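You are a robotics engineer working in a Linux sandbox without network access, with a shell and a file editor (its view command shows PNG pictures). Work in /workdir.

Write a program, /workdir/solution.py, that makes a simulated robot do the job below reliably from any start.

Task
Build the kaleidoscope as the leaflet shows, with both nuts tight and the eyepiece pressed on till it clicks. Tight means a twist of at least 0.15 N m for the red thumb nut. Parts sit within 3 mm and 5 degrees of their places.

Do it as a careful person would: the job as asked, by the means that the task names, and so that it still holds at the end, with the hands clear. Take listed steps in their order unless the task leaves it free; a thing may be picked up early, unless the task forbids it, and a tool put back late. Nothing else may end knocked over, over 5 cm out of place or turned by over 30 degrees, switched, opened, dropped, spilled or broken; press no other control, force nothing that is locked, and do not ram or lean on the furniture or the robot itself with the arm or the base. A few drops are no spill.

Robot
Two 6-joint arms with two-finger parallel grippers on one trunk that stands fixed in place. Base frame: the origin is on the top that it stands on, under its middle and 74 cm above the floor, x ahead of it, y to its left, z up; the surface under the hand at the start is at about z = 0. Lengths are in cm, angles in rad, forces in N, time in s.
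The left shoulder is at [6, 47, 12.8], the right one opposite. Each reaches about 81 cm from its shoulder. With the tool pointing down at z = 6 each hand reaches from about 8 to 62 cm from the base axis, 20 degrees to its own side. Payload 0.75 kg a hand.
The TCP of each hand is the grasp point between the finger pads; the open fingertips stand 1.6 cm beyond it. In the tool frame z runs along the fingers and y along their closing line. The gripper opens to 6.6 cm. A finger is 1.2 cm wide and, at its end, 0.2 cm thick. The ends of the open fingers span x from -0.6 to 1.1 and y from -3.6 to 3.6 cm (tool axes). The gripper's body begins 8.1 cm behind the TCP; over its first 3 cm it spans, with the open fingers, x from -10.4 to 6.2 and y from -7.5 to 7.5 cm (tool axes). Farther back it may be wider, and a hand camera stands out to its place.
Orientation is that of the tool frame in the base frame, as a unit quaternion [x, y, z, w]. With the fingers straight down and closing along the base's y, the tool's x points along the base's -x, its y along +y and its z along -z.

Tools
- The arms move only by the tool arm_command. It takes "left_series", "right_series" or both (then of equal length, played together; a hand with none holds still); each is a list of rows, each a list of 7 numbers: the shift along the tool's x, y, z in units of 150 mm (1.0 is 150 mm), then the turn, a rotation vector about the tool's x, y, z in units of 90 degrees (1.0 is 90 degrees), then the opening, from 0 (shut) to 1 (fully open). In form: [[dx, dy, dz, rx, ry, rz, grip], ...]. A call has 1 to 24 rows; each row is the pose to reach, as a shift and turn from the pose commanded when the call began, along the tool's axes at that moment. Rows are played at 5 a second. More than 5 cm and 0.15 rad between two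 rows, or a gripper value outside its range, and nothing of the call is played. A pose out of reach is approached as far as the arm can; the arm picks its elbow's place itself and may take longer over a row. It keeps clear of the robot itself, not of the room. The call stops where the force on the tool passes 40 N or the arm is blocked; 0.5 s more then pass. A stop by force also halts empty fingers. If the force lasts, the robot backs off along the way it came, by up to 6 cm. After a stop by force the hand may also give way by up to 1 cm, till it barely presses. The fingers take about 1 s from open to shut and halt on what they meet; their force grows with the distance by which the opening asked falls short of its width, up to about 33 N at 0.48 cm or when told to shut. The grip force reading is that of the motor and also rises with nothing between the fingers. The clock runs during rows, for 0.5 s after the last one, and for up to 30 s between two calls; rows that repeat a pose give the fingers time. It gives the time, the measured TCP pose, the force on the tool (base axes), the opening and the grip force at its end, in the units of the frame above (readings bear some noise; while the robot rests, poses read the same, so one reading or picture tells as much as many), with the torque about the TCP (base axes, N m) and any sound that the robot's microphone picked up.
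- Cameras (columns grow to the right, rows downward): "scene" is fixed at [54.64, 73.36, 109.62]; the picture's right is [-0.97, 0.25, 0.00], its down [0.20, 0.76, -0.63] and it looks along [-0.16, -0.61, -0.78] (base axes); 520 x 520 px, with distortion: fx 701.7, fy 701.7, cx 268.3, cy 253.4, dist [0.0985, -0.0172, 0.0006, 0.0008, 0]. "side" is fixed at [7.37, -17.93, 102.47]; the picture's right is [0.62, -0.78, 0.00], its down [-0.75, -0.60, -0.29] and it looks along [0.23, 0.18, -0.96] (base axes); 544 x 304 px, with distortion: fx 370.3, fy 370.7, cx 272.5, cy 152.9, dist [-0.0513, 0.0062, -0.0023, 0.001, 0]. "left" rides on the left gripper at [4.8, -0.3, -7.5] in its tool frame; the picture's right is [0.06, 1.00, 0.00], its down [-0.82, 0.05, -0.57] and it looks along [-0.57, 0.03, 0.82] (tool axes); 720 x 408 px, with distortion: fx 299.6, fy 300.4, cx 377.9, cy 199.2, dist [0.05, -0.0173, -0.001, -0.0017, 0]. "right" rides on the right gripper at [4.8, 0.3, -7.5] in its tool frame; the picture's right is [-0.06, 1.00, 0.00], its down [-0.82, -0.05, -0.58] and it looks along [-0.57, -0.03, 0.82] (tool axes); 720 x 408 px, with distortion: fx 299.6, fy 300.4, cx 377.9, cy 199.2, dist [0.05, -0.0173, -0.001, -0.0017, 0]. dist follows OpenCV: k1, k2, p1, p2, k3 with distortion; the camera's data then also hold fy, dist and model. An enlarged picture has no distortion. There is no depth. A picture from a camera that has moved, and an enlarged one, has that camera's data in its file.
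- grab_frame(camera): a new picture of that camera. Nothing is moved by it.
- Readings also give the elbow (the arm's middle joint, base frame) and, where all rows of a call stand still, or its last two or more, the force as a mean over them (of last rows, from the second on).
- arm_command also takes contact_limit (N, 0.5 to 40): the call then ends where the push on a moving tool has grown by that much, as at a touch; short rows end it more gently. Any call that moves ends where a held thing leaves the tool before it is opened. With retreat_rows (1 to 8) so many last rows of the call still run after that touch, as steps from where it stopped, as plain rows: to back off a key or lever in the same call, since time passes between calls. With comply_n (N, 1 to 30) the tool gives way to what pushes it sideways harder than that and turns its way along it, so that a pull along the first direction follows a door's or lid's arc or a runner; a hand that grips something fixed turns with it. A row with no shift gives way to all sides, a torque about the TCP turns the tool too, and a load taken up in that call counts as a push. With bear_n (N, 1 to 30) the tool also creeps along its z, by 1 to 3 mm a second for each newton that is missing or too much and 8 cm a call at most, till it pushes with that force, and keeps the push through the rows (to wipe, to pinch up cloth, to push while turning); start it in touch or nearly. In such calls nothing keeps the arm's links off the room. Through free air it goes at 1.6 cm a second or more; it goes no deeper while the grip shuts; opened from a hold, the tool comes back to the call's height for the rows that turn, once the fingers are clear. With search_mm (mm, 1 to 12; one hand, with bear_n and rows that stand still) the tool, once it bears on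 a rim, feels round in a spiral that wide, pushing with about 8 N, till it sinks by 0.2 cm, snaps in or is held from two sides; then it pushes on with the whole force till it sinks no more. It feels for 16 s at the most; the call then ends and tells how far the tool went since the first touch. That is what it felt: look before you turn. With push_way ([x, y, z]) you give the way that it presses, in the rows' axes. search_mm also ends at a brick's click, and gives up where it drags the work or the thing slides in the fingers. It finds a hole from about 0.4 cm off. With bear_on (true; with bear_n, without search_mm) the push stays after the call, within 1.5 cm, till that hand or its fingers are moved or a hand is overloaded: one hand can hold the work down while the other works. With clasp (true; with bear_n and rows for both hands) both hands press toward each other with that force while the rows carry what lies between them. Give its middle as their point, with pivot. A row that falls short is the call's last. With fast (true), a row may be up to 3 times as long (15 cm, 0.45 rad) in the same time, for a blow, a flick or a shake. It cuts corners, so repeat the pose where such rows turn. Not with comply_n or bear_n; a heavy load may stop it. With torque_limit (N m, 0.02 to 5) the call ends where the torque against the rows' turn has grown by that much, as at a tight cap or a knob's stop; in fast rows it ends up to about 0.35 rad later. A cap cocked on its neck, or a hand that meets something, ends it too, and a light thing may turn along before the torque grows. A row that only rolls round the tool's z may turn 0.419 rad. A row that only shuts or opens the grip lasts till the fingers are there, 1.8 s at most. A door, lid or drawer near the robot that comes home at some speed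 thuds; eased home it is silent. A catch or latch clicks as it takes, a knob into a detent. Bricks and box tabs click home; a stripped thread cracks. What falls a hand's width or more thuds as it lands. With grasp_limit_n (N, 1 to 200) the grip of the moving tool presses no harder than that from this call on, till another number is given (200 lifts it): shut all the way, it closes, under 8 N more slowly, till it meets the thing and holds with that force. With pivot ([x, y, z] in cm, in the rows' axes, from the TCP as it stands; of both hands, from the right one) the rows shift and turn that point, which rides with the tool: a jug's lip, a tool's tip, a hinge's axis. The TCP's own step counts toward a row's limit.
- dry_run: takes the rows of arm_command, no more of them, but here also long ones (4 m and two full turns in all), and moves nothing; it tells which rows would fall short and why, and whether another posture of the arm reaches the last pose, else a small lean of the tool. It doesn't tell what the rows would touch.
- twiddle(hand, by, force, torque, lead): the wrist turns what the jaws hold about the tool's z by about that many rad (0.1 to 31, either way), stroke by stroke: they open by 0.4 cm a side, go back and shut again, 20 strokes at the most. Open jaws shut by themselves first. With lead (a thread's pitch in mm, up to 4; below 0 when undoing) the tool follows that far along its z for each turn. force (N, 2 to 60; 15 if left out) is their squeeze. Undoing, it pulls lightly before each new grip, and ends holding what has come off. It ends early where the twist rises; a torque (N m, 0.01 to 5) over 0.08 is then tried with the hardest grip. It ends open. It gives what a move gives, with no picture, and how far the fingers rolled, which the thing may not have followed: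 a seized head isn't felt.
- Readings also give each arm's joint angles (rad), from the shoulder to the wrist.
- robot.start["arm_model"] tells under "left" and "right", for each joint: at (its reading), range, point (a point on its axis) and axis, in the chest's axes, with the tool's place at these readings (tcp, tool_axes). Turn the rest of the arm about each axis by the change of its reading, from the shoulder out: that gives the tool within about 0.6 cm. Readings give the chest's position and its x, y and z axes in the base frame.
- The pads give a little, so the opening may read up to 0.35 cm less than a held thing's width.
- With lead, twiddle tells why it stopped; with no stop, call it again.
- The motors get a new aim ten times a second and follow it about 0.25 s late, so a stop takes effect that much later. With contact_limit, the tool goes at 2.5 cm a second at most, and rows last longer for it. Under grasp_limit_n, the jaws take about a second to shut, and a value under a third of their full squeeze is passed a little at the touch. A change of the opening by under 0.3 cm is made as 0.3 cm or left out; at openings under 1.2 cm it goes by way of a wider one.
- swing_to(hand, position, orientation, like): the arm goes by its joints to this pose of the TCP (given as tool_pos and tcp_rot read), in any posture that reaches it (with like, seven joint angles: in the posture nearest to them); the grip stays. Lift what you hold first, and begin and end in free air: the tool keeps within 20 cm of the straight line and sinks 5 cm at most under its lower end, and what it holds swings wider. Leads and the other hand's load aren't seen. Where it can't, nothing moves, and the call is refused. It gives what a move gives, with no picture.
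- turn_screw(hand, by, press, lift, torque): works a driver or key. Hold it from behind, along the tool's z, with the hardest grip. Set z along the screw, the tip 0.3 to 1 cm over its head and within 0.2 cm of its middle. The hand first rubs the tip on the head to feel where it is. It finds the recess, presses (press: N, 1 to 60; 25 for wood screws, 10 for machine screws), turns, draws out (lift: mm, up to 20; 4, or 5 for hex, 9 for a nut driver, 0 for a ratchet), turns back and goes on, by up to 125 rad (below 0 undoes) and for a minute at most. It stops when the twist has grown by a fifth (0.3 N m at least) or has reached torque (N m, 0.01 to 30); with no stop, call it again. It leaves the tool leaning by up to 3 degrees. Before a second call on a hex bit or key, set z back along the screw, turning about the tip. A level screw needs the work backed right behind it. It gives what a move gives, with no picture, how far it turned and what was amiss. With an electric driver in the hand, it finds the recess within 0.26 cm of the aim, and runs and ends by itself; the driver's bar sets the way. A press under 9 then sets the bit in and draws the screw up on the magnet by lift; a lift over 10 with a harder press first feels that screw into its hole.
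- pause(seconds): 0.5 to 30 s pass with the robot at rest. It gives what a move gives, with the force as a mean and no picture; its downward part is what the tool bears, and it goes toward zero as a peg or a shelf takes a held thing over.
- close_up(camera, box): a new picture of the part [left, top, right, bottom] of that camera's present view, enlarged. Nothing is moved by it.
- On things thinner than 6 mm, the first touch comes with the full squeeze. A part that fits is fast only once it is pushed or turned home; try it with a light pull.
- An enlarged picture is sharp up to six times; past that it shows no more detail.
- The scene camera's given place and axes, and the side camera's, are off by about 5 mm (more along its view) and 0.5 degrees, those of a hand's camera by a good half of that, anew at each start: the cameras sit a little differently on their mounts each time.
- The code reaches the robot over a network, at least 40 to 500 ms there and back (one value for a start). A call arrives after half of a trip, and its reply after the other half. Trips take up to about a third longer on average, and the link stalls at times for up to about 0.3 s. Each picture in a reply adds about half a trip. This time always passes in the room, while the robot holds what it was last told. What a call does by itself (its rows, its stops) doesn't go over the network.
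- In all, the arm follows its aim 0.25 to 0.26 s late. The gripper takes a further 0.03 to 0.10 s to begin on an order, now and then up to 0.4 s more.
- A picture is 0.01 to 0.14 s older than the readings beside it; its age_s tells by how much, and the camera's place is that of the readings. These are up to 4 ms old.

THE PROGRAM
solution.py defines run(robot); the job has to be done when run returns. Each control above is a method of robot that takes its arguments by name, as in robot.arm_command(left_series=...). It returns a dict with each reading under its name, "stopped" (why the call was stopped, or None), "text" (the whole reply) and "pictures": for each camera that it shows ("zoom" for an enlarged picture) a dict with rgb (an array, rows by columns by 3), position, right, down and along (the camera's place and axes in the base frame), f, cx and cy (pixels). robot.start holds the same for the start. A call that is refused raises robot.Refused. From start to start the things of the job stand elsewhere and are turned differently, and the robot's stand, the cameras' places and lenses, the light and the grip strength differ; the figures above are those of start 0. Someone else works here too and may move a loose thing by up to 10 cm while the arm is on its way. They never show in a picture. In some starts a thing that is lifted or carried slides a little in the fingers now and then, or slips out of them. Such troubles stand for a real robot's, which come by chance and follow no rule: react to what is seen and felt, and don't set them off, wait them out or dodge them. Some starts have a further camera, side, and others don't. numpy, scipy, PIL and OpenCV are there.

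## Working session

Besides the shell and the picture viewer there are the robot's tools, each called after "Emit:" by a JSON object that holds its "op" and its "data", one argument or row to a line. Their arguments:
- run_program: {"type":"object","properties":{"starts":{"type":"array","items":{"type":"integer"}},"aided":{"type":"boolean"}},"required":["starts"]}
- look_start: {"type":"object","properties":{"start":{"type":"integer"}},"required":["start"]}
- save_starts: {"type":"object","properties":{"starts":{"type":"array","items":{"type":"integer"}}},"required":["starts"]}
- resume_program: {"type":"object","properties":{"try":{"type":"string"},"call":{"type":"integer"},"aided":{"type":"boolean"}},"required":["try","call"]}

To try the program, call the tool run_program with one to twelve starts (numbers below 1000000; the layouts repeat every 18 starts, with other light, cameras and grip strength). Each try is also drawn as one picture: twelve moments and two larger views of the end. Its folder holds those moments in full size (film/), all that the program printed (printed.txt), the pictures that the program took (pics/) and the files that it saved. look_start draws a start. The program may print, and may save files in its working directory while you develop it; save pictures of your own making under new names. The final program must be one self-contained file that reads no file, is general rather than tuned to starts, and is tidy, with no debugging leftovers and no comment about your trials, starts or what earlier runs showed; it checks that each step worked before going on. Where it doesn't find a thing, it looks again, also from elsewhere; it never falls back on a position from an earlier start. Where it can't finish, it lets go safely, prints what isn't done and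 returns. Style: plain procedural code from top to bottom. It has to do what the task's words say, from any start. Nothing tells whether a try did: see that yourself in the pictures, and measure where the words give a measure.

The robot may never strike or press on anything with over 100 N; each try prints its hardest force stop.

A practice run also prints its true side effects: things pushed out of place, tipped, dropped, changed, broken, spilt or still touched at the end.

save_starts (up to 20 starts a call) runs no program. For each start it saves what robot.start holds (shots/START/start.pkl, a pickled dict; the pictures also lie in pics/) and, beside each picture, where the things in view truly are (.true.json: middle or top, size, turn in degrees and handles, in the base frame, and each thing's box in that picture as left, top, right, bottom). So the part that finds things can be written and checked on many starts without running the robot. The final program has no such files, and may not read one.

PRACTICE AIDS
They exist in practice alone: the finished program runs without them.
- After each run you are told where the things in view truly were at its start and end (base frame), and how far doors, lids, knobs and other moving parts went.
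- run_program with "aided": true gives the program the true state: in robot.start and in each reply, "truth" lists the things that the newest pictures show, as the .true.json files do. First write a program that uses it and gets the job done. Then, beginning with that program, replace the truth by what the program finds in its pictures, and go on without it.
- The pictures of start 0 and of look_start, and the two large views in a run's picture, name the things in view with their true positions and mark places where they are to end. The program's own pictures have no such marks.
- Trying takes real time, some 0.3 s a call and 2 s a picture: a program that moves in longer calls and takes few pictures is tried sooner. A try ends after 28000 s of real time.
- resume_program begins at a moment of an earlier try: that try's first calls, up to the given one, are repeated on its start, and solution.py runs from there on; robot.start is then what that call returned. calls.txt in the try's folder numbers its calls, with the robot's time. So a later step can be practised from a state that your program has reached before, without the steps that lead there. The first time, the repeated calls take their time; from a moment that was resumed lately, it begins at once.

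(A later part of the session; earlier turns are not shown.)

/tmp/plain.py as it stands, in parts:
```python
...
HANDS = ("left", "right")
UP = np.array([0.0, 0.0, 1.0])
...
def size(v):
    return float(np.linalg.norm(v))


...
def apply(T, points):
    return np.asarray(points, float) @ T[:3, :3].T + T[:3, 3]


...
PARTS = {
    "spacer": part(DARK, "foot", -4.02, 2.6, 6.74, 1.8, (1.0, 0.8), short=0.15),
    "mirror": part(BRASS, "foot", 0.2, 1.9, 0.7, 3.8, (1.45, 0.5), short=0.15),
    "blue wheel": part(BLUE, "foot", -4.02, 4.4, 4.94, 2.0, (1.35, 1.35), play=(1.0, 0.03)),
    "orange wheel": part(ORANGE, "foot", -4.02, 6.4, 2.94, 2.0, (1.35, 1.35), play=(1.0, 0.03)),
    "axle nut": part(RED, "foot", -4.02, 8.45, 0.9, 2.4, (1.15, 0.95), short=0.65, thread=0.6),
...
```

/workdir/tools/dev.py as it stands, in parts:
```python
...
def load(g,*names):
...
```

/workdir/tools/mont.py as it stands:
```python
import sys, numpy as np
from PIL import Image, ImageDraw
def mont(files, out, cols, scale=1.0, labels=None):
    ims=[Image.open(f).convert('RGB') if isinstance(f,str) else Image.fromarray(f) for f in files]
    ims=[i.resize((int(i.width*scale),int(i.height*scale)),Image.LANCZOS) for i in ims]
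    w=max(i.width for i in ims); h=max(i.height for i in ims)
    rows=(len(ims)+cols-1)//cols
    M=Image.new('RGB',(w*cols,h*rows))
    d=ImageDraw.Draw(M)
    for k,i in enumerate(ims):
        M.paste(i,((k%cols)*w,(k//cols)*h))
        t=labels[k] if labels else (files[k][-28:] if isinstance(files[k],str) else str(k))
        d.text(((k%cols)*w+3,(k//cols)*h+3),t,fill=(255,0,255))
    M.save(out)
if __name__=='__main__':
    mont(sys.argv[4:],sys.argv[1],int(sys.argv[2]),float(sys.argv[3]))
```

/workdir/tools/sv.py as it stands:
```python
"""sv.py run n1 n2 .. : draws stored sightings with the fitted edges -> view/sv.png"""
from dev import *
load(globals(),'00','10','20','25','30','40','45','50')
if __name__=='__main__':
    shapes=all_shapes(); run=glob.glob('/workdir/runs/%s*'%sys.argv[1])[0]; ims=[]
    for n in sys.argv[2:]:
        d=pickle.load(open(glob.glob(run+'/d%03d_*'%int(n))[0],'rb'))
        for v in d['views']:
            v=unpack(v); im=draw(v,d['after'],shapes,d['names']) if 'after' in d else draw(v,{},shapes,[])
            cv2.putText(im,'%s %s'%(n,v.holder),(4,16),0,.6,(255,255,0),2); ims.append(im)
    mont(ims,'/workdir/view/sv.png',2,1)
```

```bash
cd /workdir && grep -n "orange" runs/020_start11/log.txt | head -40 | cut -c1-280
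```

```text
8: 138 #67    best_pose orange wheel 0.86 [ 21.2  -25.43   2.08] lean 0
73: 432 #237    plan_move orange wheel -> right lean 0 cost 8.0 open 3.7 place (array([ 26., -20.,   1.]), 0) cpu 1.1
74: 443 #241      sight d21 right  orange wheel 0.89/19 mm[-0.1  0.5  0.9] deg[0.2 0.7 0.1]
76: 448 #244    pick_up orange wheel right lean 0 cost 8.0 open 3.7 place (array([ 26., -20.,   1.]), 0) -> True cpu 0.1
77: 450 #246      sight d22 right  orange wheel 0.88/19 mm[0.1 1.  0.6] deg[-0.2 -0.3  0.1]
79: 455 #250    put_down right orange wheel [ 26. -20.   1.] 3.7 -> None cpu 0.1
80: 455 #250    plan_move orange wheel -> right lean 15 cost 3.1 open 3.7 place None cpu 0.6
81: 464 #254      sight d23 right  orange wheel 0.85/22 mm[-0.3  0.1  1.6] deg[0.7 0.9 0. ]
83: 469 #257    pick_up orange wheel right lean 15 cost 3.1 open 3.7 place None -> True cpu 0.1
84: 474 #260      sight d24 right  foot 0.86/56 mm[-0.6  1.5  1.4] deg[ 0.1 -0.2  0.1] | orange wheel 0.86/47 mm[0.2 0.2 0.3] deg[-0.3 -0.7  0. ]
90: 490 #272      sight d25 right  foot 0.88/53 mm[-0.1  0.1 -0.5] deg[0.  0.1 0. ] | orange wheel 0.86/47 mm[-1.9 -2.8  1.8] deg[ 9.8  9.8 -0.2]
96: 513 #286      sight d26 right  foot 0.88/58 mm[-0.6  0.7  0.4] deg[-0.1 -0.1  0.4] | orange wheel 0.85/49 mm[-0.3  0.9  0.5] deg[-0.8 -0.7 -0. ]
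102: 533 #296      sight d27 right  foot 0.89/56 mm[-0.2  0.2  0.4] deg[0.2 0.  0.4] | orange wheel 0.85/50 mm[-0.9 -0.7  1.2] deg[ 3.5  3.5 -0. ]
108: 556 #304    insert right orange wheel -2.8797932657906435 -> False cpu 1.0
109: 562 #308       sight d28 right  orange wheel 0.82/27 mm[-1.  -0.  -2.3] deg[3.6 4.7 0. ]
111: 568 #312     put_down right orange wheel [ 26. -20.   1.] 2.8 -> None cpu 0.2
112: 568 #312    set_aside right orange wheel -> None cpu 0.3
113: 568 #312    plan_move orange wheel -> right lean 15 cost 3.1 open 3.7 place None cpu 0.7
114: 582 #317      sight d29 right  orange wheel 0.85/22 mm[-1.1 -1.1  1.4] deg[ 0.2  0.5 -0.1]
116: 587 #320    pick_up orange wheel right lean 15 cost 3.1 open 3.7 place None -> True cpu 0.1
117: 593 #324      sight d30 right  foot 0.88/57 mm[-0.4 -0.3 -0.6] deg[-0.2  0.  -0.1] | orange wheel 0.85/48 mm[-0.6  0.5  0.5] deg[ 0.4  0.  -0.1]
123: 609 #336      sight d31 right  foot 0.89/53 mm[ 0.9  0.4 -1. ] deg[0.1 0.1 0.1] | orange wheel 0.86/47 mm[-1.8 -2.6  1.8] deg[-15.3   8.4   0. ]
127: 626 #344    insert right orange wheel 1.5707963267948968 -> True cpu 0.5
128: 629 #348     sight d32 right  foot 0.87/102 mm[-0.7 -3.7 -0. ] deg[-0.2 -0.3 -0.1] | orange wheel 0.85/61 mm[-0.2 -3.  -0.3] deg[ 0.2  0.3 -0.1]
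129: 629 #350    is_seated orange wheel True [-0.04  0.02 -0.01] lean 0.4 truth ([29.7, 4.5, 8.4], -148.0, 0, [7.4, 9.4]) foot ([29.8, 0.5, 6.8], -88.0, 0, [1.0, 12.5])
130: 629 #350   mount_part orange wheel -> True cpu 5.0
131: 629 #350  do_step orange wheel -> True cpu 5.0
```

```bash
cd /workdir && sed -n 83,128p runs/020_start11/log.txt | cut -c1-250; echo; sed -n 41,68p runs/020_start7/log.txt | cut -c1-200
```

```text
 469 #257    pick_up orange wheel right lean 15 cost 3.1 open 3.7 place None -> True cpu 0.1
 474 #260      sight d24 right  foot 0.86/56 mm[-0.6  1.5  1.4] deg[ 0.1 -0.2  0.1] | orange wheel 0.86/47 mm[0.2 0.2 0.3] deg[-0.3 -0.7  0. ]
 479 #264       settle True 3 [ 0.7 -0.4 -0.1]
 480 #265       glide err mm [1.  0.5 3.7] over seat 2.71 F [-0.6, -0.8, 8.9] T [-0.31, 0.08, 0.02] gap 1.88
 482 #266       glide err mm [ 2.6  3.4 15.5] over seat 2.48 F [0.4, 0.5, 18.2] T [-0.3, 0.17, 0.01] gap 1.88
 487 #267        ! arm_command ['the right tool went since the first touch: [-0.11, -0.51, -0.69]', 'stopped in row 1 (right hand): it sank and bears again, or is held from two sides; the commanded pose is now the measured one']
 488 #268       glide err mm [0.9 0.7 4.8] over seat 5.12 F [0.2, 1.7, -3.6] T [0.17, -0.02, 0.01] gap 1.88
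 490 #272      sight d25 right  foot 0.88/53 mm[-0.1  0.1 -0.5] deg[0.  0.1 0. ] | orange wheel 0.86/47 mm[-1.9 -2.8  1.8] deg[ 9.8  9.8 -0.2]
 498 #278       settle True 5 [-0.2  0.7  1.7]
 499 #279       glide err mm [-0.4  1.7  3.9] over seat 2.73 F [-0.6, -0.4, 8.8] T [-0.31, 0.07, -0.01] gap 1.88
 501 #280       glide err mm [ 1.1  4.6 17. ] over seat 2.64 F [-0.8, -2.0, 12.7] T [-0.18, 0.04, -0.01] gap 1.88
 509 #281        ! arm_command ['the right tool went since the first touch: [-0.01, -0.74, -1.33]', 'stopped in row 1 (right hand): it sank and bears again, or is held from two sides; the commanded pose is now the measured one']
 511 #282       glide err mm [-1.4  1.1  8.6] over seat 5.50 F [0.0, 0.1, -2.7] T [-0.06, 0.01, -0.03] gap 1.88
 513 #286      sight d26 right  foot 0.88/58 mm[-0.6  0.7  0.4] deg[-0.1 -0.1  0.4] | orange wheel 0.85/49 mm[-0.3  0.9  0.5] deg[-0.8 -0.7 -0. ]
 515 #288       settle True 1 [-0.4  0.  -0.9]
 517 #289       glide err mm [0.3 2.6 3.3] over seat 2.67 F [-0.8, -0.4, 10.2] T [-0.27, 0.16, -0.04] gap 1.88
 518 #290       glide err mm [ 1.5  4.8 16.8] over seat 2.63 F [-1.6, -0.6, 16.5] T [-0.31, 0.15, -0.03] gap 1.88
 529 #291        ! arm_command ['the right tool went since the first touch: [-0.07, -0.77, -1.25]', 'stopped in row 1 (right hand): it sank and bears again, or is held from two sides; the commanded pose is now the measured one']
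 531 #292       glide err mm [0.3 1.6 7.8] over seat 5.43 F [0.9, 0.5, -4.1] T [0.09, -0.05, 0.02] gap 1.88
 533 #296      sight d27 right  foot 0.89/56 mm[-0.2  0.2  0.4] deg[0.2 0.  0.4] | orange wheel 0.85/50 mm[-0.9 -0.7  1.2] deg[ 3.5  3.5 -0. ]
 538 #300       settle True 3 [ 0.4  0.3 -0.4]
 540 #301       glide err mm [0.3 1.3 3.5] over seat 2.69 F [-0.1, -0.7, 6.2] T [-0.22, 0.09, 0.0] gap 1.88
 541 #302       glide err mm [ 1.3  4.3 16.6] over seat 2.61 F [-2.1, -1.9, 14.5] T [-0.24, 0.2, 0.0] gap 1.88
 554 #303        ! arm_command ['the right tool went since the first touch: [-0.07, -0.73, -1.25]', 'stopped in row 1 (right hand): it sank and bears again, or is held from two sides; the commanded pose is now the measured one']
 556 #304       glide err mm [-0.1  2.5  7.8] over seat 5.42 F [0.7, 0.4, -3.5] T [0.1, -0.11, 0.01] gap 1.88
 556 #304    insert right orange wheel -2.8797932657906435 -> False cpu 1.0
 562 #308       sight d28 right  orange wheel 0.82/27 mm[-1.  -0.  -2.3] deg[3.6 4.7 0. ]
 565 #310        glide err mm [-0.1 -2.8  2.5] over seat -6.43 F [-3.8, -6.6, 7.3] T [0.13, -0.01, 0.03] gap 1.88
 568 #312     put_down right orange wheel [ 26. -20.   1.] 2.8 -> None cpu 0.2
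 568 #312    set_aside right orange wheel -> None cpu 0.3
 568 #312    plan_move orange wheel -> right lean 15 cost 3.1 open 3.7 place None cpu 0.7
 582 #317      sight d29 right  orange wheel 0.85/22 mm[-1.1 -1.1  1.4] deg[ 0.2  0.5 -0.1]
 584 #318       settle True 0 [-0.6 -0.4 -0.3]
 587 #320    pick_up orange wheel right lean 15 cost 3.1 open 3.7 place None -> True cpu 0.1
 593 #324      sight d30 right  foot 0.88/57 mm[-0.4 -0.3 -0.6] deg[-0.2  0.  -0.1] | orange wheel 0.85/48 mm[-0.6  0.5  0.5] deg[ 0.4  0.  -0.1]
 598 #328       settle True 3 [-0.3 -0.1 -1.4]
 599 #329       glide err mm [0.1 0.3 3.9] over seat 2.73 F [-0.2, 0.5, 7.2] T [-0.27, 0.1, 0.02] gap 1.92
 601 #330       glide err mm [ 2.1  4.6 15.2] over seat 2.45 F [0.6, 1.8, 15.3] T [-0.26, 0.08, -0.01] gap 1.92
 606 #331        ! arm_command ['the right tool went since the first touch: [0.01, -0.52, -0.6]', 'stopped in row 1 (right hand): it sank and bears again, or is held from two sides; the commanded pose is now the measured one']
 607 #332       glide err mm [1.2 1.4 3.6] over seat 5.00 F [0.8, 1.3, -4.2] T [0.19, -0.05, -0.04] gap 1.92
 609 #336      sight d31 right  foot 0.89/53 mm[ 0.9  0.4 -1. ] deg[0.1 0.1 0.1] | orange wheel 0.86/47 mm[-1.8 -2.6  1.8] deg[-15.3   8.4   0. ]
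 617 #342       settle True 5 [0.6 0.1 0.6]
 618 #343       glide err mm [0.7 0.8 4.3] over seat 2.77 F [-0.9, -0.5, 5.5] T [-0.21, 0.07, -0.02] gap 1.92
 626 #344        ! arm_command ['the right tool went since the first touch: [0.01, -0.36, -2.94]', 'stopped in row 1 (right hand): it sank and bears again, or is held from two sides; the commanded pose is now the measured one']
 626 #344    insert right orange wheel 1.5707963267948968 -> True cpu 0.5
 629 #348     sight d32 right  foot 0.87/102 mm[-0.7 -3.7 -0. ] deg[-0.2 -0.3 -0.1] | orange wheel 0.85/61 mm[-0.2 -3.  -0.3] deg[ 0.2  0.3 -0.1]

 370 #189    plan_move mirror -> left lean 0 cost 4.2 open 5.5 place None cpu 0.5
 386 #196      sight d15 left  mirror 0.84/25 mm[ 0.1  1.1 -0.4] deg[-0.2  0.   0. ]
 393 #202       settle False 5 [ 0.1 -1.7  5.8]
 396 #205     LOSE mirror [48.99  8.69  1.02] truth ([48.8, 8.7, 2.0], 86.0, 0, [1.0, 2.9])
 396 #205    pick_up mirror left lean 0 cost 4.2 open 5.5 place None -> False cpu 0.2
 431 #222     look_round d16 7
 455 #234     look_round d17 6
 455 #234       best_pose mirror 0.84 [48.99  8.59  2.01] lean 0
 455 #234    search_for mirror -> True cpu 5.8
 455 #234    plan_move mirror -> left lean 0 cost 4.2 open 5.5 place None cpu 0.6
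 465 #237      sight d18 left  mirror 0.84/26 mm[-0.3  1.1 -0.1] deg[ 0.2 -0.   0. ]
 467 #239       settle True 1 [-1.   0.6  0.6]
 470 #241    pick_up mirror left lean 0 cost 4.2 open 5.5 place None -> True cpu 0.2
 479 #245      sight d19 left ALT foot 0.87/156 mm[ 0.1  0.6 -0.5] deg[ 0.1 -0.1 -0.1] | mirror 0.79/43 mm[-6.9  9.6  5.6] deg[-52.3  12.9  -0.2]
 488 #247         ! arm_command ['stops so far: 1, the hardest at 49 N', 'stopped in row 11 (left hand): the force on the tool passed its limit at 49 N (the readings are from after the stop); the comm
 488 #247     travel left [29.12 -4.44  7.12] -> False cpu 0.1
 488 #247    insert left mirror -4.188790204786391 -> False cpu 1.2
 489 #248          ! swing_to ['stops so far: 1, the hardest at 49 N']
 494 #249          ! arm_command ['stops so far: 1, the hardest at 49 N']
 496 #250          ! arm_command ['stops so far: 1, the hardest at 49 N']
 496 #251       sight d20 left  mirror 0.87/25 mm[-1.7  1.1  1.4] deg[-4.4  1.4  0.1]
 498 #252         ! arm_command ['stops so far: 1, the hardest at 49 N']
 499 #253         ! arm_command ['stops so far: 1, the hardest at 49 N']
 499 #253        glide err mm [-0.7  0.6  2.7] over seat -0.91 F [1.1, -0.2, 4.9] T [0.08, -0.05, -0.04] gap 3.61
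 500 #254         ! arm_command ['stops so far: 1, the hardest at 49 N']
 501 #255         ! arm_command ['stops so far: 1, the hardest at 49 N']
 501 #255     put_down left mirror [13.05  8.    1.9 ] 4.6 -> None cpu 0.2
 501 #255    set_aside left mirror -> None cpu 0.3
```

```bash
cd /workdir && ./py tools/sv.py 020_start11 24 25 26 27
```

```text
(no output)
```

View /workdir/view/sv.png

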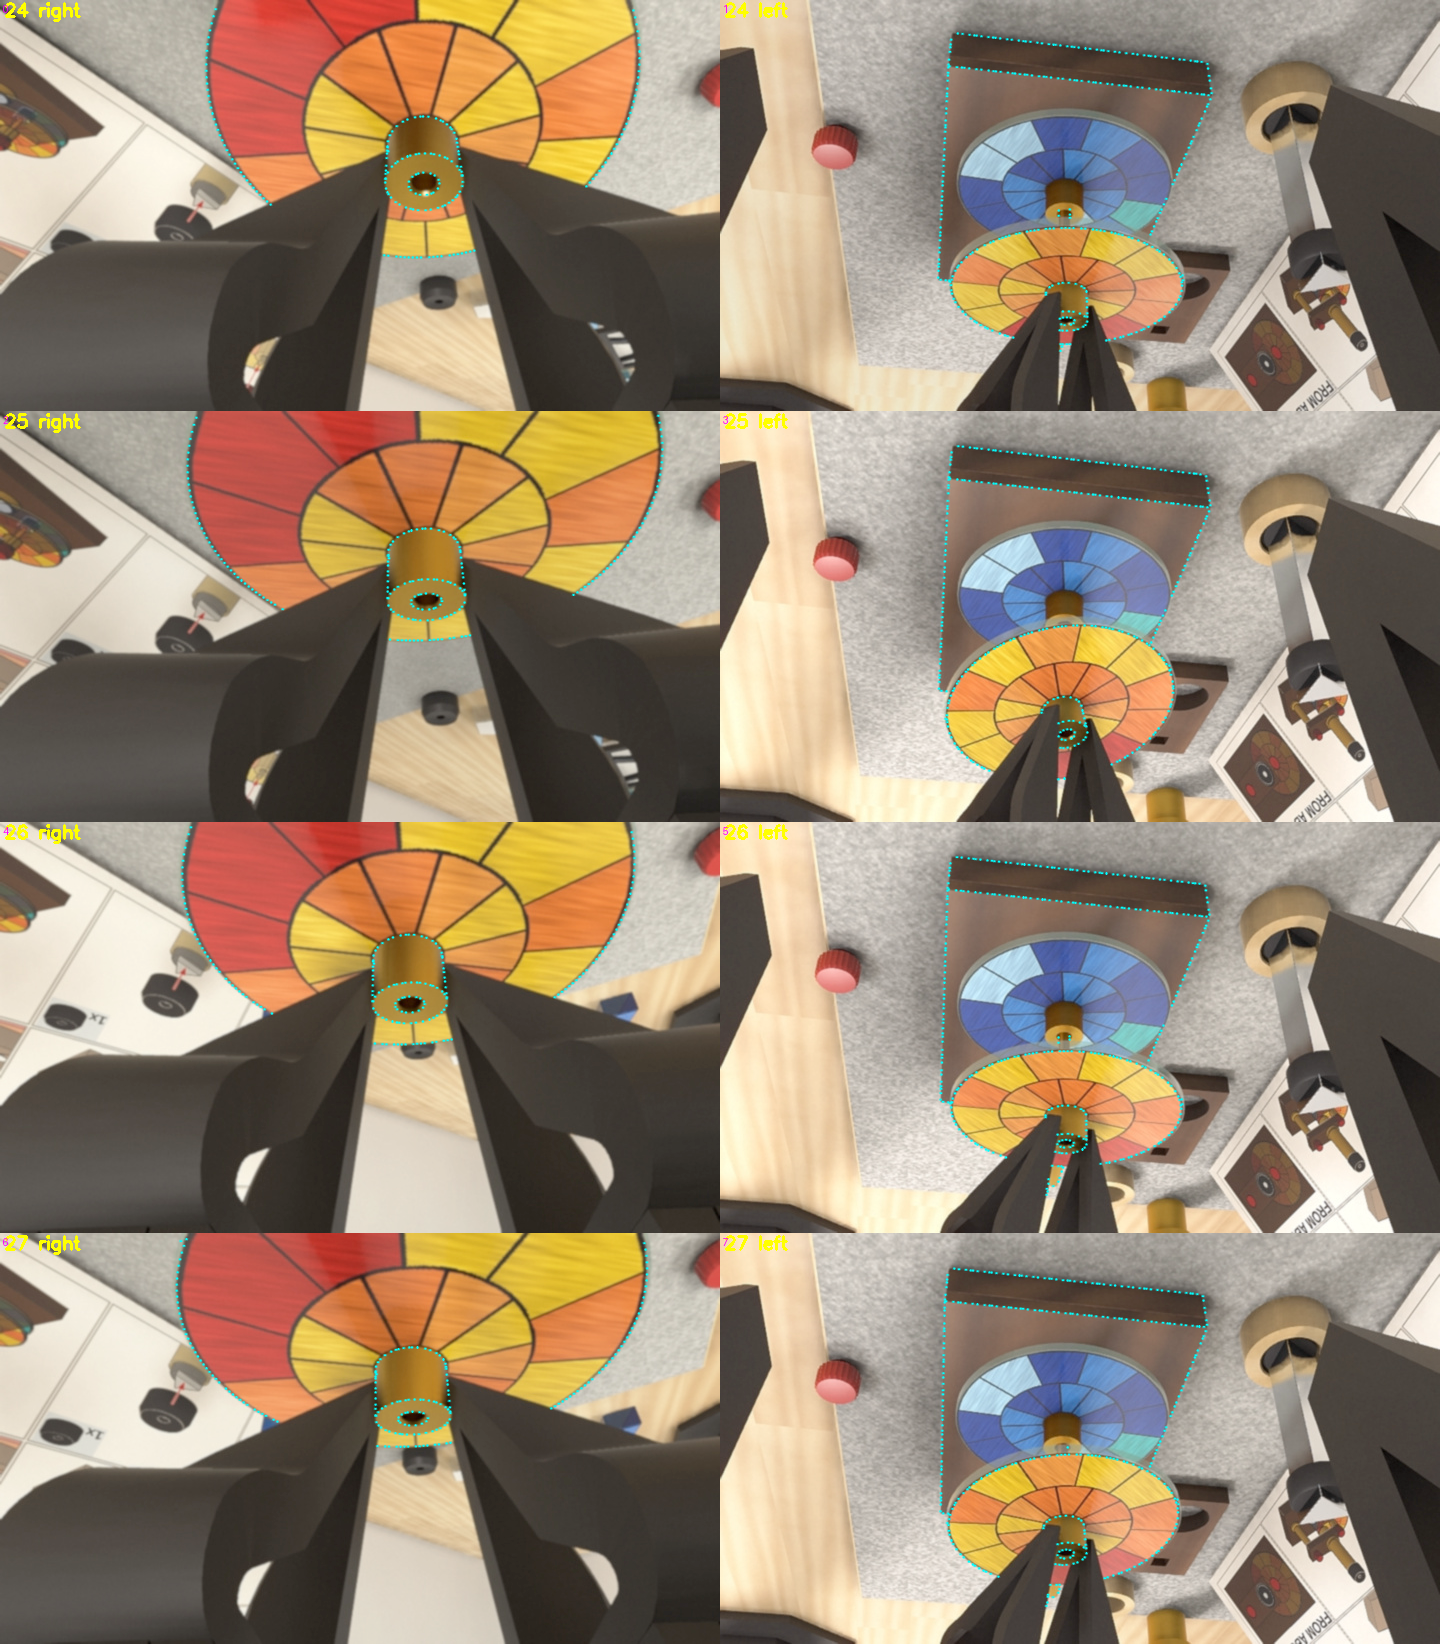

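```bash
cd /workdir && grep -n "is_seated" runs/020_start11/log.txt | cut -c1-200; for s in 0 1 3 5 7 9 11 12 16; do echo "== $s"; grep -E "went since|insert " runs/020_start$s/log.txt | sed -E 's/.*first touch: (\[[^]]*\]).*hand\): ([a-z ]{12}).*/\1 \2/; s/.*insert [a-z]* ([a-z ]*) -?[0-9.e-]* -> ([A-Za-z]*).*/<\1:\2>/' | tr '\n' ' '; echo; done
```

```text
41: 363 #189    is_seated spacer True [0.02 0.02 0.04] lean 0.6 truth ([29.8, 4.5, 4.5], 50.0, 0, [3.6, 5.4]) foot ([29.9, 0.5, 6.8], -88.0, 0, [1.0, 12.5])
54: 400 #213    is_seated mirror True [-0.08  0.03  0.06] lean 1.1 truth ([30.0, 0.3, 3.9], 4.0, 0, [2.9, 4.8]) foot ([29.9, 0.5, 6.8], -88.0, 0, [1.0, 12.5])
70: 432 #237    is_seated blue wheel True [-0.07  0.01 -0.02] lean 0.2 truth ([29.8, 4.5, 6.4], 72.0, 0, [5.4, 7.4]) foot ([29.9, 0.5, 6.8], -88.0, 0, [1.0, 12.5])
129: 629 #350    is_seated orange wheel True [-0.04  0.02 -0.01] lean 0.4 truth ([29.7, 4.5, 8.4], -148.0, 0, [7.4, 9.4]) foot ([29.8, 0.5, 6.8], -88.0, 0, [1.0, 12.5])
141: 661 #374    is_seated axle nut True [-0.01 -0.01  0.61] lean 0.5 truth ([29.7, 4.5, 11.0], -178.0, 0, [10.1, 11.8]) foot ([29.8, 0.5, 6.8], -88.0, 0, [1.0, 12.5])
166: 761 #442    is_seated axle nut True [ 0.04 -0.02  0.02] lean 1.1 truth ([28.5, 5.3, 10.4], -173.0, 0, [9.5, 11.2]) foot ([29.0, 1.4, 6.8], -83.0, 0, [1.0, 12.5])
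186: 837 #490    is_seated arm True [ 0.    0.03 -0.01] lean 0.2 truth ([29.4, -1.8, 10.9], -83.0, 0, [10.2, 11.6]) foot ([29.0, 1.4, 6.8], -83.0, 0, [1.0, 12.5])
198: 868 #511    is_seated post nut True [ 0.06 -0.03  0.54] lean 0.8 truth ([29.8, -5.4, 13.1], -168.0, 0, [12.2, 14.0]) foot ([29.0, 1.4, 6.8], -83.0, 0, [1.0, 12.5])
223: 960 #577    is_seated post nut True [-0.05 -0.   -0.02] lean 0.6 truth ([29.7, -5.5, 12.5], 173.0, 0, [11.6, 13.4]) foot ([28.9, 1.3, 6.8], -84.0, 0, [1.0, 12.5])
274:1344 #788    is_seated tube True [0.03 0.06 0.05] lean 0.5 truth ([29.0, 1.0, 13.8], 157.0, 0, [8.4, 19.2]) foot ([28.9, 1.2, 6.8], -84.0, 0, [1.0, 12.5])
293:1387 #820    is_seated prism False [-0.26 -0.05  0.01] lean 1.9 truth ([29.1, 1.0, 14.6], -114.0, 0, [8.7, 20.5]) foot ([28.9, 1.2, 6.8], -84.0, 0, [1.0, 12.5])
315:1447 #867    is_seated eyepiece True [0.03 0.   0.17] lean 0.2 truth ([29.1, 1.0, 20.5], -59.0, 0, [19.3, 21.6]) foot ([28.9, 1.2, 6.8], -84.0, 0, [1.0, 12.5])
318:1457 #874    is_seated eyepiece True [0.04 0.01 0.17] lean 0.4 truth ([29.1, 1.0, 20.5], -59.0, 0, [19.3, 21.6]) foot ([28.9, 1.2, 6.8], -84.0, 0, [1.0, 12.5])
329:1469 #887    is_seated eyepiece True [ 0.02 -0.01  0.05] lean 0.4 truth ([29.0, 1.1, 20.4], -59.0, 0, [19.2, 21.5]) foot ([28.9, 1.2, 6.8], -84.0, 0, [1.0, 12.5])
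== 0
[-0.01, 0.05, -0.86] it sank and  [-0.11, 0.12, -6.56] it sank and  <spacer:True> [-0.05, 0.26, -0.62] it sank and  <mirror:True> [-0.02, 0.01, -0.37] it sank and  [-0.03, 0.03, -3.94] it sank and  <blue wheel:True> [-0.02, -0.04, -0.81] it sank and  <orange wheel:True> <axle nut:True> <arm:True> <post nut:True> <tube:True> <prism:True> <eyepiece:True> 
== 1
<spacer:True>  435 #207        ! arm_command ['the left tool went since the first touch: [-0.14, 0.22, -0.2]'] [-0.04, 0.05, -0.62] it sank and  <mirror:True> <blue wheel:True> <orange wheel:True> <axle nut:True> <arm:True> <post nut:True>  938 #520        ! arm_command ['the right tool went since the first touch: [-0.02, 0.04, -0.24]'] <tube:True> <prism:True> <eyepiece:True> 
== 3
<spacer:True> <mirror:True> [0.11, -0.07, -3.94] it sank and  <blue wheel:True> <orange wheel:True> <axle nut:True> <arm:True> <post nut:False> <post nut:True> <tube:True> <prism:True> <eyepiece:True> 
== 5
<spacer:True> <mirror:True> <blue wheel:True> [-0.13, 0.19, -2.78] it sank and  <orange wheel:True> <axle nut:True> 
== 7
[-0.04, 0.07, -5.72] it sank and  <spacer:True> <mirror:False> <mirror:True> <blue wheel:True> <orange wheel:True>  812 #442        ! arm_command ['the left tool went since the first touch: [0.09, 0.31, -0.28]', 'stops so far: 1, the hardest at 49 N'] <axle nut:True> <arm:True> <post nut:True> <post nut:True> <tube:True> <prism:True> <eyepiece:True> 
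== 9
<spacer:True> <mirror:True> <blue wheel:True> [-0.12, -0.43, -2.89] it sank and  <orange wheel:True> <axle nut:True> <axle nut:True> <axle nut:False> 
== 11
<spacer:True> [0.0, 0.1, -0.21] it sank and  <mirror:True> <blue wheel:True> [-0.11, -0.51, -0.69] it sank and  [-0.01, -0.74, -1.33] it sank and  [-0.07, -0.77, -1.25] it sank and  [-0.07, -0.73, -1.25] it sank and  <orange wheel:False> [0.01, -0.52, -0.6] it sank and  [0.01, -0.36, -2.94] it sank and  <orange wheel:True> <axle nut:True> <arm:True> <post nut:True> <tube:False> 1323 #769        ! arm_command ['the left tool went since the first touch: [-0.23, 0.22, -0.13]'] [-0.09, 0.06, -3.12] it sank and  <tube:True> <prism:True> <eyepiece:True> 
== 12
<spacer:True> [-0.01, 0.34, -0.68] it sank and  <mirror:True> <blue wheel:True> [-0.07, 0.17, -2.27] it sank and  [-0.02, 0.17, -1.89] it sank and  [0.07, 0.14, -0.94] it sank and  <orange wheel:True> <axle nut:True> <arm:True> [0.07, -0.04, -0.26] it sank and  <arm:True> 
== 16
<spacer:True> <mirror:True> <blue wheel:True> [-0.03, -0.05, -0.83] it sank and  [-0.03, -0.04, -1.93] it sank and  <orange wheel:True> <axle nut:True> <arm:True> <post nut:True> <tube:True> <prism:True> 
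```

```bash
cd /workdir && cat tools/dev.py | head -60; python3 - <<'E'
import pickle,glob,numpy as np
np.set_printoptions(precision=1,suppress=True)
for k in range(18):
    s=pickle.load(open('shots/%d/start.pkl'%k,'rb'))
    print(k,{c:(np.array(p['position']).round(0).tolist(),round(p['f'])) for c,p in s['pictures'].items() if c in('scene','side')})
E
```

```text
import sys,pickle,glob,json,time
sys.path.insert(0,'/workdir/tools')
from mont import mont
def load(g,*names):
    for n in names:
        for f in sorted(glob.glob(f'/workdir/src/{n}*.py')): exec(compile(open(f).read(),f,'exec'),g)
    import numpy as np, cv2
    np.set_printoptions(precision=3,suppress=True,linewidth=170)
    def cam_of(p):
        R=np.stack([p['right'],p['down'],p['along']],1); u,_,vt=np.linalg.svd(R)
        return g['frame'](u@vt,p['position'])
    def draw(view,poses,shapes,names=None,fit=None,gamma=0.8,up=1):
        im=(255*(np.clip(view.image,0,255)/255)**gamma).astype(np.uint8)
        if up>1: im=cv2.resize(im,None,fx=up,fy=up,interpolation=cv2.INTER_CUBIC)
        for n in names or []:
            s=g['edge_samples'](view,n,poses,shapes,5)
            for p in s.pixels: cv2.circle(im,tuple(int(x) for x in np.round(((p+.5)*up-.5)*16)),10,(0,255,255),-1,cv2.LINE_AA,4)
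        if fit:
            for s in fit.groups:
                if s.view is view:
                    px=g['project'](view,g['apply'](g['inv'](fit.poses[view.holder]@view.mount)@fit.poses[s.name],s.points))
                    for p,w in zip(px,s.support): cv2.circle(im,tuple(int(x) for x in np.round(((p+.5)*up-.5)*16)),12,(0,255,0) if w>.5 else (255,0,255),-1,cv2.LINE_AA,4)
        return im
    g.update(cam_of=cam_of,draw=draw)
def unpack(d):
    import numpy as np, cv2
    from types import SimpleNamespace
    v=SimpleNamespace(**d); v.image=cv2.imdecode(d['image'],1).astype(np.float32)
    v.image*=d.get('gain',1)
    for sh,_ in v.blockers:
        if not hasattr(sh,'balls'):
            sh.balls=np.array([[*s.middle,s.radius] for s in sh.solids])
            for s in sh.solids: s.stuff=None
    return v
def survey(k,tag='round'):
    f=sorted(glob.glob('/workdir/runs/01[678]_start%d/d00?_%s.pkl'%(k,tag)))[0]
    d=pickle.load(open(f,'rb')); d['views']=[unpack(v) for v in d['views']]; return d
def closes(k,run='019'):
    for f in sorted(glob.glob('/workdir/runs/%s_start%d/d*_close.pkl'%(run,k))):
        d=pickle.load(open(f,'rb')); d['views']=[unpack(v) for v in d['views']]; d['file']=f.split('/')[-1][:4]; yield d
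0 {'scene': ([55.0, 73.0, 110.0], 702), 'side': ([7.0, -18.0, 102.0], 370)}
1 {'scene': ([-3.0, -7.0, 134.0], 702), 'side': ([-30.0, -59.0, 109.0], 393)}
2 {'scene': ([9.0, -1.0, 98.0], 575), 'side': ([53.0, 42.0, 79.0], 338)}
3 {'scene': ([-7.0, -31.0, 129.0], 662), 'side': ([57.0, -63.0, 74.0], 321)}
4 {'scene': ([-17.0, 10.0, 135.0], 702), 'side': ([-35.0, -81.0, 149.0], 393)}
5 {'scene': ([-12.0, -8.0, 103.0], 560), 'side': ([-31.0, 42.0, 74.0], 393)}
6 {'scene': ([3.0, 10.0, 139.0], 644), 'side': ([-38.0, 86.0, 140.0], 393)}
7 {'scene': ([9.0, -11.0, 111.0], 499), 'side': ([-9.0, -76.0, 124.0], 393)}
8 {'scene': ([31.0, 9.0, 106.0], 510), 'side': ([-35.0, -98.0, 150.0], 393)}
9 {'scene': ([7.0, 22.0, 101.0], 519), 'side': ([-45.0, -72.0, 92.0], 393)}
10 {'scene': ([26.0, -24.0, 137.0], 702), 'side': ([-18.0, -60.0, 114.0], 393)}
11 {'scene': ([31.0, 11.0, 141.0], 702), 'side': ([-40.0, -61.0, 37.0], 393)}
12 {'scene': ([37.0, -20.0, 137.0], 702), 'side': ([10.0, -81.0, 37.0], 393)}
13 {'scene': ([2.0, 2.0, 109.0], 546), 'side': ([53.0, 55.0, 78.0], 291)}
14 {'scene': ([37.0, 13.0, 140.0], 653), 'side': ([-29.0, 103.0, 128.0], 393)}
15 {'scene': ([-14.0, -17.0, 102.0], 647), 'side': ([-37.0, -74.0, 41.0], 393)}
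16 {'scene': ([43.0, -3.0, 139.0], 702), 'side': ([-41.0, 101.0, 125.0], 393)}
17 {'scene': ([1.0, 22.0, 98.0], 496), 'side': ([55.0, 99.0, 83.0], 393)}
```

```bash
cd /workdir && cat > /tmp/a1.py <<'E'
from dev import *
load(globals(),'00','10','20','25','30','40','45','50')
import collections
R=collections.defaultdict(list)
for run in sorted(glob.glob('/workdir/runs/020_*')):
    D=[(f,pickle.load(open(f,'rb'))) for f in sorted(glob.glob(run+'/d*_sight_*.pkl'))]
    for (f,a),(g,b) in zip(D,D[1:]):
        n=a['names'][-1]
        if n!='foot' and len(a['names'])>1 and a['ties'][-1].anchor in HANDS and b['names'][-1]==n and b['ties'][-1].anchor not in HANDS+('base',):
            h=PARTS[n].host
            pa=apply(a['after'][h]@PARTS[n].seat,UP*PARTS[n].entry); pb=apply(b['after'][h]@PARTS[n].seat,UP*PARTS[n].entry); p0=apply(a['before'][h]@PARTS[n].seat,UP*PARTS[n].entry)
            R[n].append('%s/%s:%s%d %s(%s)'%(run.split('start')[1],f.split('/')[-1][1:4],a['ties'][-1].anchor[0],len(a['views']),((pa-pb)*10).round(1).tolist(),round(size((p0-pb)[:2])*10,1)))
for n in PARTS: print(n,' '.join(R[n]).replace(', ',','))
E
./py /tmp/a1.py
```

```text
spacer 0/017:l2 [0.1,-0.1,-0.6](0.1) 1/013:l2 [-0.3,-0.0,-0.1](0.6) 11/013:l2 [0.1,-0.2,-0.2](1.0) 12/013:l2 [0.4,-0.3,-0.2](0.9) 16/013:l2 [0.1,0.1,0.1](0.7) 3/013:l2 [0.5,-0.1,0.2](1.0) 5/013:l2 [0.3,0.5,0.2](0.4) 7/013:l2 [-0.4,0.3,-0.1](0.3) 9/013:l2 [1.1,0.7,-0.8](0.5)
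mirror 0/020:l2 [0.2,-0.4,-0.2](0.5) 1/017:l2 [0.0,0.1,-0.1](0.1) 11/016:l2 [-0.3,0.1,0.1](0.6) 12/016:l2 [-0.2,-0.4,0.1](0.8) 16/016:l2 [0.1,-0.0,0.1](0.3) 3/016:l2 [-0.1,0.4,-0.1](0.9) 5/016:l2 [0.4,0.1,0.3](0.5) 7/025:l2 [-0.0,0.2,-0.1](0.1) 9/016:l2 [0.2,0.1,-0.2](0.9)
blue wheel 0/024:l2 [0.3,-0.3,-0.1](0.6) 1/020:l2 [0.3,0.3,0.4](0.7) 11/019:l2 [-0.3,0.3,0.0](0.6) 12/019:l2 [-0.1,-0.3,-0.5](0.6) 16/019:l2 [0.1,-0.5,0.1](0.5) 3/019:l2 [-1.1,0.7,0.4](0.6) 5/019:l2 [0.0,0.2,0.2](0.5) 7/031:l2 [-0.3,-0.3,0.4](0.8) 9/019:l2 [0.1,0.2,-0.1](0.3)
orange wheel 0/030:r2 [0.1,0.0,-0.9](0.3) 1/025:r2 [0.1,-1.1,0.2](0.4) 11/031:r2 [0.3,3.3,0.2](3.0) 12/025:l2 [0.2,-0.4,0.3](0.4) 16/025:r2 [0.7,-0.7,-0.3](0.8) 3/024:r2 [-0.3,1.6,1.5](1.2) 5/022:l2 [0.3,-0.7,0.1](0.2) 7/036:r2 [-0.0,0.4,-0.2](1.7) 9/024:r2 [-0.5,1.0,1.5](0.9)
axle nut 0/033:r2 [-0.1,0.1,0.2](0.4) 1/028:r2 [-0.7,-0.2,-0.7](0.7) 11/034:r2 [0.1,0.4,-0.3](0.6) 12/028:l2 [-0.2,-0.3,-0.4](1.5) 16/028:r2 [0.3,-0.2,-0.2](1.0) 3/027:r2 [-0.2,0.1,-0.3](1.1) 5/027:r2 [0.3,-0.6,0.4](0.4) 7/041:l2 [-0.4,0.3,-0.6](1.8) 9/027:r2 [0.1,-0.9,0.4](1.0) 9/045:l2 [-0.7,-0.0,-0.2](0.8)
arm 0/045:r2 [-0.2,0.3,-0.2](0.2) 1/039:r2 [-0.0,0.5,0.4](0.6) 11/047:r2 [-0.2,0.7,-0.0](0.5) 12/042:r2 [-0.7,0.9,-0.2](0.9) 12/045:r2 [-0.7,1.6,0.1](0.7) 16/039:r2 [-0.3,1.1,0.2](0.2) 3/039:r2 [-0.4,1.3,-0.1](0.4) 7/052:r2 [-0.2,0.3,0.1](0.7)
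post nut 0/050:l2 [-0.1,1.2,-1.5](0.6) 1/042:r2 [0.5,-0.0,0.2](0.5) 11/050:r2 [0.1,-0.7,-0.6](0.5) 16/042:r2 [0.0,0.1,-0.4](0.7) 3/064:r2 [-0.3,0.1,-0.5](1.0) 7/055:l2 [-0.0,-0.1,-0.4](0.2) 7/072:r2 [0.3,-0.9,-0.1](0.3)
tube 0/062:r2 [0.1,0.4,0.2](0.3) 1/054:r2 [-0.3,0.0,0.2](0.5) 11/076:l2 [-0.2,0.3,0.3](0.5) 16/053:r2 [-0.4,0.2,-0.3](0.3) 3/076:r2 [-0.0,-0.0,0.5](1.0) 7/083:r2 [0.6,-0.3,0.1](1.0)
prism 0/065:r2 [0.4,-3.3,-0.8](0.5) 1/057:r2 [1.2,-2.7,-0.6](0.5) 11/079:l2 [0.1,0.7,-0.3](0.2) 16/056:r2 [0.2,-2.9,-2.0](1.2) 3/079:r2 [0.7,-1.5,-1.4](1.1) 7/086:r2 [-0.3,-1.1,-1.4](1.5)
eyepiece 0/068:l2 [-0.8,-0.8,0.5](1.8) 1/060:l2 [0.9,0.7,-0.4](0.1) 11/084:l2 [-0.1,-0.0,0.3](0.4) 3/082:r2 [0.0,0.2,0.0](0.4) 7/089:l2 [0.2,0.9,-0.1](0.4)
```

```bash
cd /workdir && grep -n -B7 -A3 "insert right arm" runs/020_start12/log.txt | cut -c1-215; echo; cat runs/020_*/log.txt | grep "glide err" | sed -E 's/.*mm \[([^]]*)\] over seat ([-0-9.]*) F \[([^]]*)\].*/\1 \2 \3/' | tr -d ',' | python3 -c "
import sys,numpy as np
A=np.array([[float(x) for x in l.split()] for l in sys.stdin if len(l.split())==7 and l.strip()[0] in '-0123456789'])
for lo,hi in ((-9,-1),(-1,0),(0,1),(1,1.5),(1.5,2),(2,2.5),(2.5,3),(3,3.5),(3.5,4.2),(4.2,7),(7,30)):
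    m=(A[:,2]>=lo)&(A[:,2]<hi); print(lo,hi,m.sum(),'Fz',np.round(np.percentile(A[m,6],[10,50,90]),1) if m.any() else '', 'lat',np.round(np.percentile(np.hypot(A[m,0],A[m,1]),[50,90]),1) if m.any() else '')
"
```

```text
176- 751 #505      sight d41 right  arm 0.85/33 mm[0.2 0.1 0.3] deg[-0.6  0.1  0.1]
177- 753 #506       settle True 0 [0.5 0.2 0.1]
178- 756 #508    pick_up arm right lean 0 cost 2.3 open 6.6 place None -> True cpu 0.1
179- 760 #511      sight d42 right  foot 0.86/81 mm[-0.2  1.5 -0.2] deg[-0.1  0.1  0.2] | arm 0.89/78 mm[ 2.   0.3 -0.1] deg[ 0.1  0.  -0.2]
180- 766 #517       settle True 5 [ 0.3 -0.9 -0.7]
181- 767 #518       glide err mm [-0.7  0.2  0.4] over seat 0.64 F [1.8, 3.7, 6.3] T [-0.33, 0.13, -0.03] gap 5.08
182- 769 #519       glide err mm [-0.5 -0.4  1.7] over seat -0.03 F [-1.0, 0.2, 11.1] T [-0.31, 0.21, -0.03] gap 5.08
183: 769 #519    insert right arm 0.0 -> True cpu 0.2
184- 771 #523     sight d43 right  foot 0.85/83 mm[ 0.2 -0.8  0.2] deg[-0.3  0.  -0. ] | arm 0.58/83 mm[ 1.6  0.1 -1.2] deg[ 4.2 -6.7  1.3]
185- 771 #525    is_seated arm False [-0.1   0.1  -0.14] lean 8.1 truth ([30.1, -3.6, 11.0], -89.0, 14, [9.0, 13.0]) foot ([30.0, -0.5, 6.8], -89.0, 0, [1.0, 12.5])
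186- 771 #525    plan_move arm -> right lean 0 cost 1.6 open 6.6 place None cpu 0.1
--
188- 786 #532       settle True 2 [ 0.8  0.  -1.3]
189- 790 #534    pick_up arm right lean 0 cost 1.6 open 6.6 place None -> True cpu 0.1
190- 793 #537      sight d45 right  foot 0.86/88 mm[-0.2  0.7 -0.1] deg[ 0.3 -0.1  0. ] | arm 0.87/76 mm[ 1.4 -0.5  0.3] deg[-0.4  0.2 -3. ]
191- 799 #542       settle True 4 [0.3 0.1 0.5]
192- 801 #543       glide err mm [0.9 1.3 3.4] over seat 0.93 F [1.0, 1.2, 6.0] T [-0.26, 0.12, -0.06] gap 5.12
193- 802 #544       glide err mm [0.9 0.4 4.2] over seat 0.22 F [-0.7, -0.2, 6.0] T [-0.2, 0.01, -0.09] gap 5.12
194- 809 #545        ! arm_command ['the right tool went since the first touch: [0.07, -0.04, -0.26]', 'stopped in row 1 (right hand): it sank and bears again, or is held from two sides; the commanded pose is now th
195: 809 #545    insert right arm 0.0 -> True cpu 0.3
196- 811 #549     sight d46 right  foot 0.81/88 mm[ 0.3 -1.6 -0.1] deg[-0.3 -0.  -0.1] | arm 0.45/76 mm[ 3.   1.3 -2.9] deg[ 1.8 -0.9  2.9]
197- 811 #550    LOSE arm [30.03 -3.41 10.22] truth ([30.3, -3.6, 11.0], -88.0, 19, [8.6, 13.5])
198- 811 #552    is_seated arm False [0. 0. 0.] lean 0.0 truth ([30.3, -3.6, 11.0], -88.0, 19, [8.6, 13.5]) foot ([30.0, -0.5, 6.8], -89.0, 0, [1.0, 12.5])

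-9 -1 24 Fz [-0.1  1.2  2.8] lat [0.7 1.4]
-1 0 40 Fz [0.6 1.3 2.4] lat [0.7 1.2]
0 1 53 Fz [0.8 1.9 5.4] lat [0.7 1.4]
1 1.5 25 Fz [0.1 2.  7.3] lat [0.6 1.1]
1.5 2 20 Fz [ 0.9  2.8 10.2] lat [0.7 1.2]
2 2.5 22 Fz [ 1.2  4.2 10.2] lat [0.8 1.1]
2.5 3 19 Fz [1.1 4.9 9.9] lat [0.9 2. ]
3 3.5 17 Fz [ 1.3  6.  12.1] lat [0.9 1.8]
3.5 4.2 13 Fz [4.  7.2 9.5] lat [1.3 1.8]
4.2 7 18 Fz [-4.4  4.6 11.9] lat [0.9 1.5]
7 30 21 Fz [-3.5 13.6 19.3] lat [1.6 4.7]
```

```bash
cd /workdir && ls runs/020_start0 | grep -v "^d[0-9]"; cat runs/020_start0/printed.txt | tail -5; grep -h "roll\|torque grew\|PROBE" runs/020_start0/log.txt | cut -c1-230 | sed -n 1,36p
```

```text
calls.txt
film
film.png
log.txt
pics
printed.txt
solution.py
VARIANT 6
The kaleidoscope is built.
 697 #372      roll 5.60 went 5.59 in 3.5s [-0.1  0.1 -0.8] F [-1.8, -3.3, 1.9] T [0.18, -0.18, 0.04] gap 2.29
 709 #380      roll 5.60 went 5.59 in 3.5s [ 0.1 -0.6 -0.9] F [-0.4, -1.0, 4.0] T [0.08, -0.06, 0.05] gap 2.27
 721 #388      roll 5.60 went 5.59 in 3.5s [-2.  -1.3 -0.8] F [-0.2, -0.9, -2.2] T [0.11, -0.11, 0.06] gap 2.25
 732 #395      roll 5.60 went 5.58 in 3.5s [ 0.2 -0.7 -1. ] F [1.0, 1.5, -0.5] T [0.05, -0.03, 0.01] gap 2.28
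 743 #402      roll 5.60 went 5.59 in 3.5s [-0.1 -0.2 -1. ] F [-0.4, -0.3, -0.9] T [-0.04, -0.04, 0.0] gap 2.27
 754 #409      roll 5.60 went 5.60 in 3.6s [ 0.3 -0.6 -0.6] F [-0.3, -1.4, -0.5] T [0.23, 0.05, 0.03] gap 2.25
 766 #417       ! arm_command ['stopped in row 14 (right hand): the torque grew by the amount asked; the commanded pose is now the measured one']
 766 #417      roll 5.60 went 4.84 in 3.5s [-1.1 -0.3 -0.5] F [0.2, 1.5, 3.0] T [-0.26, 0.04, -0.07] gap 2.27
 782 #435   PROBE cmd 1.1 read 0.3 [-0.  -0.1  0.1] F None T None gap None nut -47.0 foot ([33.7, -7.3, 6.8], -73.0)
 784 #438   PROBE cmd 2.3 read 1.7 [ 0.  -0.1  0.1] F None T None gap None nut -48.0 foot ([33.7, -7.3, 6.8], -73.0)
 786 #441   PROBE cmd 3.4 read 2.6 [ 0.  -0.1  0.1] F None T None gap None nut -49.0 foot ([33.7, -7.3, 6.8], -73.0)
 787 #444   PROBE cmd 4.6 read 3.7 [-0.1 -0.  -0. ] F None T None gap None nut -50.0 foot ([33.7, -7.3, 6.8], -73.0)
 789 #447   PROBE cmd 5.7 read 4.8 [-0.1 -0.1 -0.1] F None T None gap None nut -51.0 foot ([33.7, -7.3, 6.8], -73.0)
 791 #450   PROBE cmd 6.9 read 5.8 [-0.1 -0.1 -0.1] F None T None gap None nut -52.0 foot ([33.7, -7.3, 6.8], -73.0)
 792 #453   PROBE cmd 8.0 read 6.8 [-0.2 -0.1 -0. ] F None T None gap None nut -53.0 foot ([33.7, -7.3, 6.8], -73.0)
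 794 #456   PROBE cmd 9.2 read 8.2 [-0.1 -0.2 -0. ] F None T None gap None nut -55.0 foot ([33.7, -7.3, 6.8], -73.0)
 796 #459   PROBE cmd 10.3 read 9.1 [-0.1 -0.3 -0. ] F None T None gap None nut -56.0 foot ([33.7, -7.3, 6.8], -73.0)
 798 #462   PROBE cmd 11.5 read 10.1 [-0.2 -0.3 -0. ] F None T None gap None nut -57.0 foot ([33.7, -7.3, 6.8], -73.0)
 799 #465   PROBE cmd 12.6 read 11.4 [-0.2 -0.3 -0. ] F None T None gap None nut -58.0 foot ([33.7, -7.3, 6.8], -73.0)
 801 #468   PROBE cmd 13.8 read 12.6 [-0.2 -0.3 -0. ] F None T None gap None nut -59.0 foot ([33.7, -7.3, 6.8], -73.0)
 803 #471   PROBE cmd 14.9 read 13.6 [-0.2 -0.4 -0. ] F None T None gap None nut -60.0 foot ([33.7, -7.3, 6.8], -73.0)
 804 #474   PROBE cmd 16.0 read 14.4 [-0.3 -0.4 -0. ] F None T None gap None nut -61.0 foot ([33.6, -7.3, 6.8], -73.0)
 806 #477   PROBE cmd 17.2 read 15.9 [-0.3 -0.4 -0. ] F None T None gap None nut -62.0 foot ([33.6, -7.3, 6.8], -73.0)
 808 #480   PROBE cmd 18.3 read 17.1 [-0.3 -0.5 -0. ] F None T None gap None nut -63.0 foot ([33.6, -7.3, 6.8], -73.0)
 810 #483   PROBE cmd 19.5 read 18.3 [-0.4 -0.5 -0. ] F None T None gap None nut -65.0 foot ([33.6, -7.3, 6.8], -73.0)
 812 #486   PROBE cmd 20.6 read 18.5 [-0.4 -0.5 -0. ] F None T None gap None nut -65.0 foot ([33.6, -7.4, 6.8], -73.0)
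 813 #489   PROBE cmd 21.8 read 19.2 [-0.4 -0.5 -0. ] F None T None gap None nut -65.0 foot ([33.6, -7.4, 6.8], -73.0)
 815 #492   PROBE cmd 22.9 read 20.6 [-0.4 -0.7 -0. ] F None T None gap None nut -65.0 foot ([33.6, -7.4, 6.8], -73.0)
 817 #495   PROBE cmd 24.1 read 21.0 [-0.4 -0.7  0.1] F None T None gap None nut -65.0 foot ([33.6, -7.4, 6.8], -73.0)
 818 #498   PROBE cmd 25.2 read 22.8 [-0.8 -1.3  0.2] F None T None gap None nut -65.0 foot ([33.6, -7.4, 6.8], -73.0)
 820 #501   PROBE cmd 26.4 read 23.6 [-0.8 -1.4  0.2] F None T None gap None nut -65.0 foot ([33.6, -7.4, 6.8], -73.0)
 822 #504   PROBE cmd 27.5 read 24.9 [-0.8 -1.6  0.3] F None T None gap None nut -65.0 foot ([33.6, -7.4, 6.8], -73.0)
 958 #586      roll 5.60 went 5.59 in 3.4s [ 0.  -0.5 -0.7] F [-0.3, -1.7, 3.5] T [0.09, 0.09, 0.03] gap 2.3
 970 #594      roll 5.60 went 5.59 in 3.5s [-0.4 -0.8 -0.7] F [4.9, 4.3, 0.4] T [-0.14, 0.02, -0.03] gap 2.26
 983 #603      roll 5.60 went 5.58 in 3.4s [ 0.1 -0.4 -0.8] F [-2.1, -1.0, 0.2] T [0.05, 0.08, 0.0] gap 2.27
 995 #611      roll 5.60 went 5.59 in 3.5s [-0.8 -1.5 -0.7] F [3.6, 3.0, 0.0] T [0.05, 0.06, 0.07] gap 2.29
```

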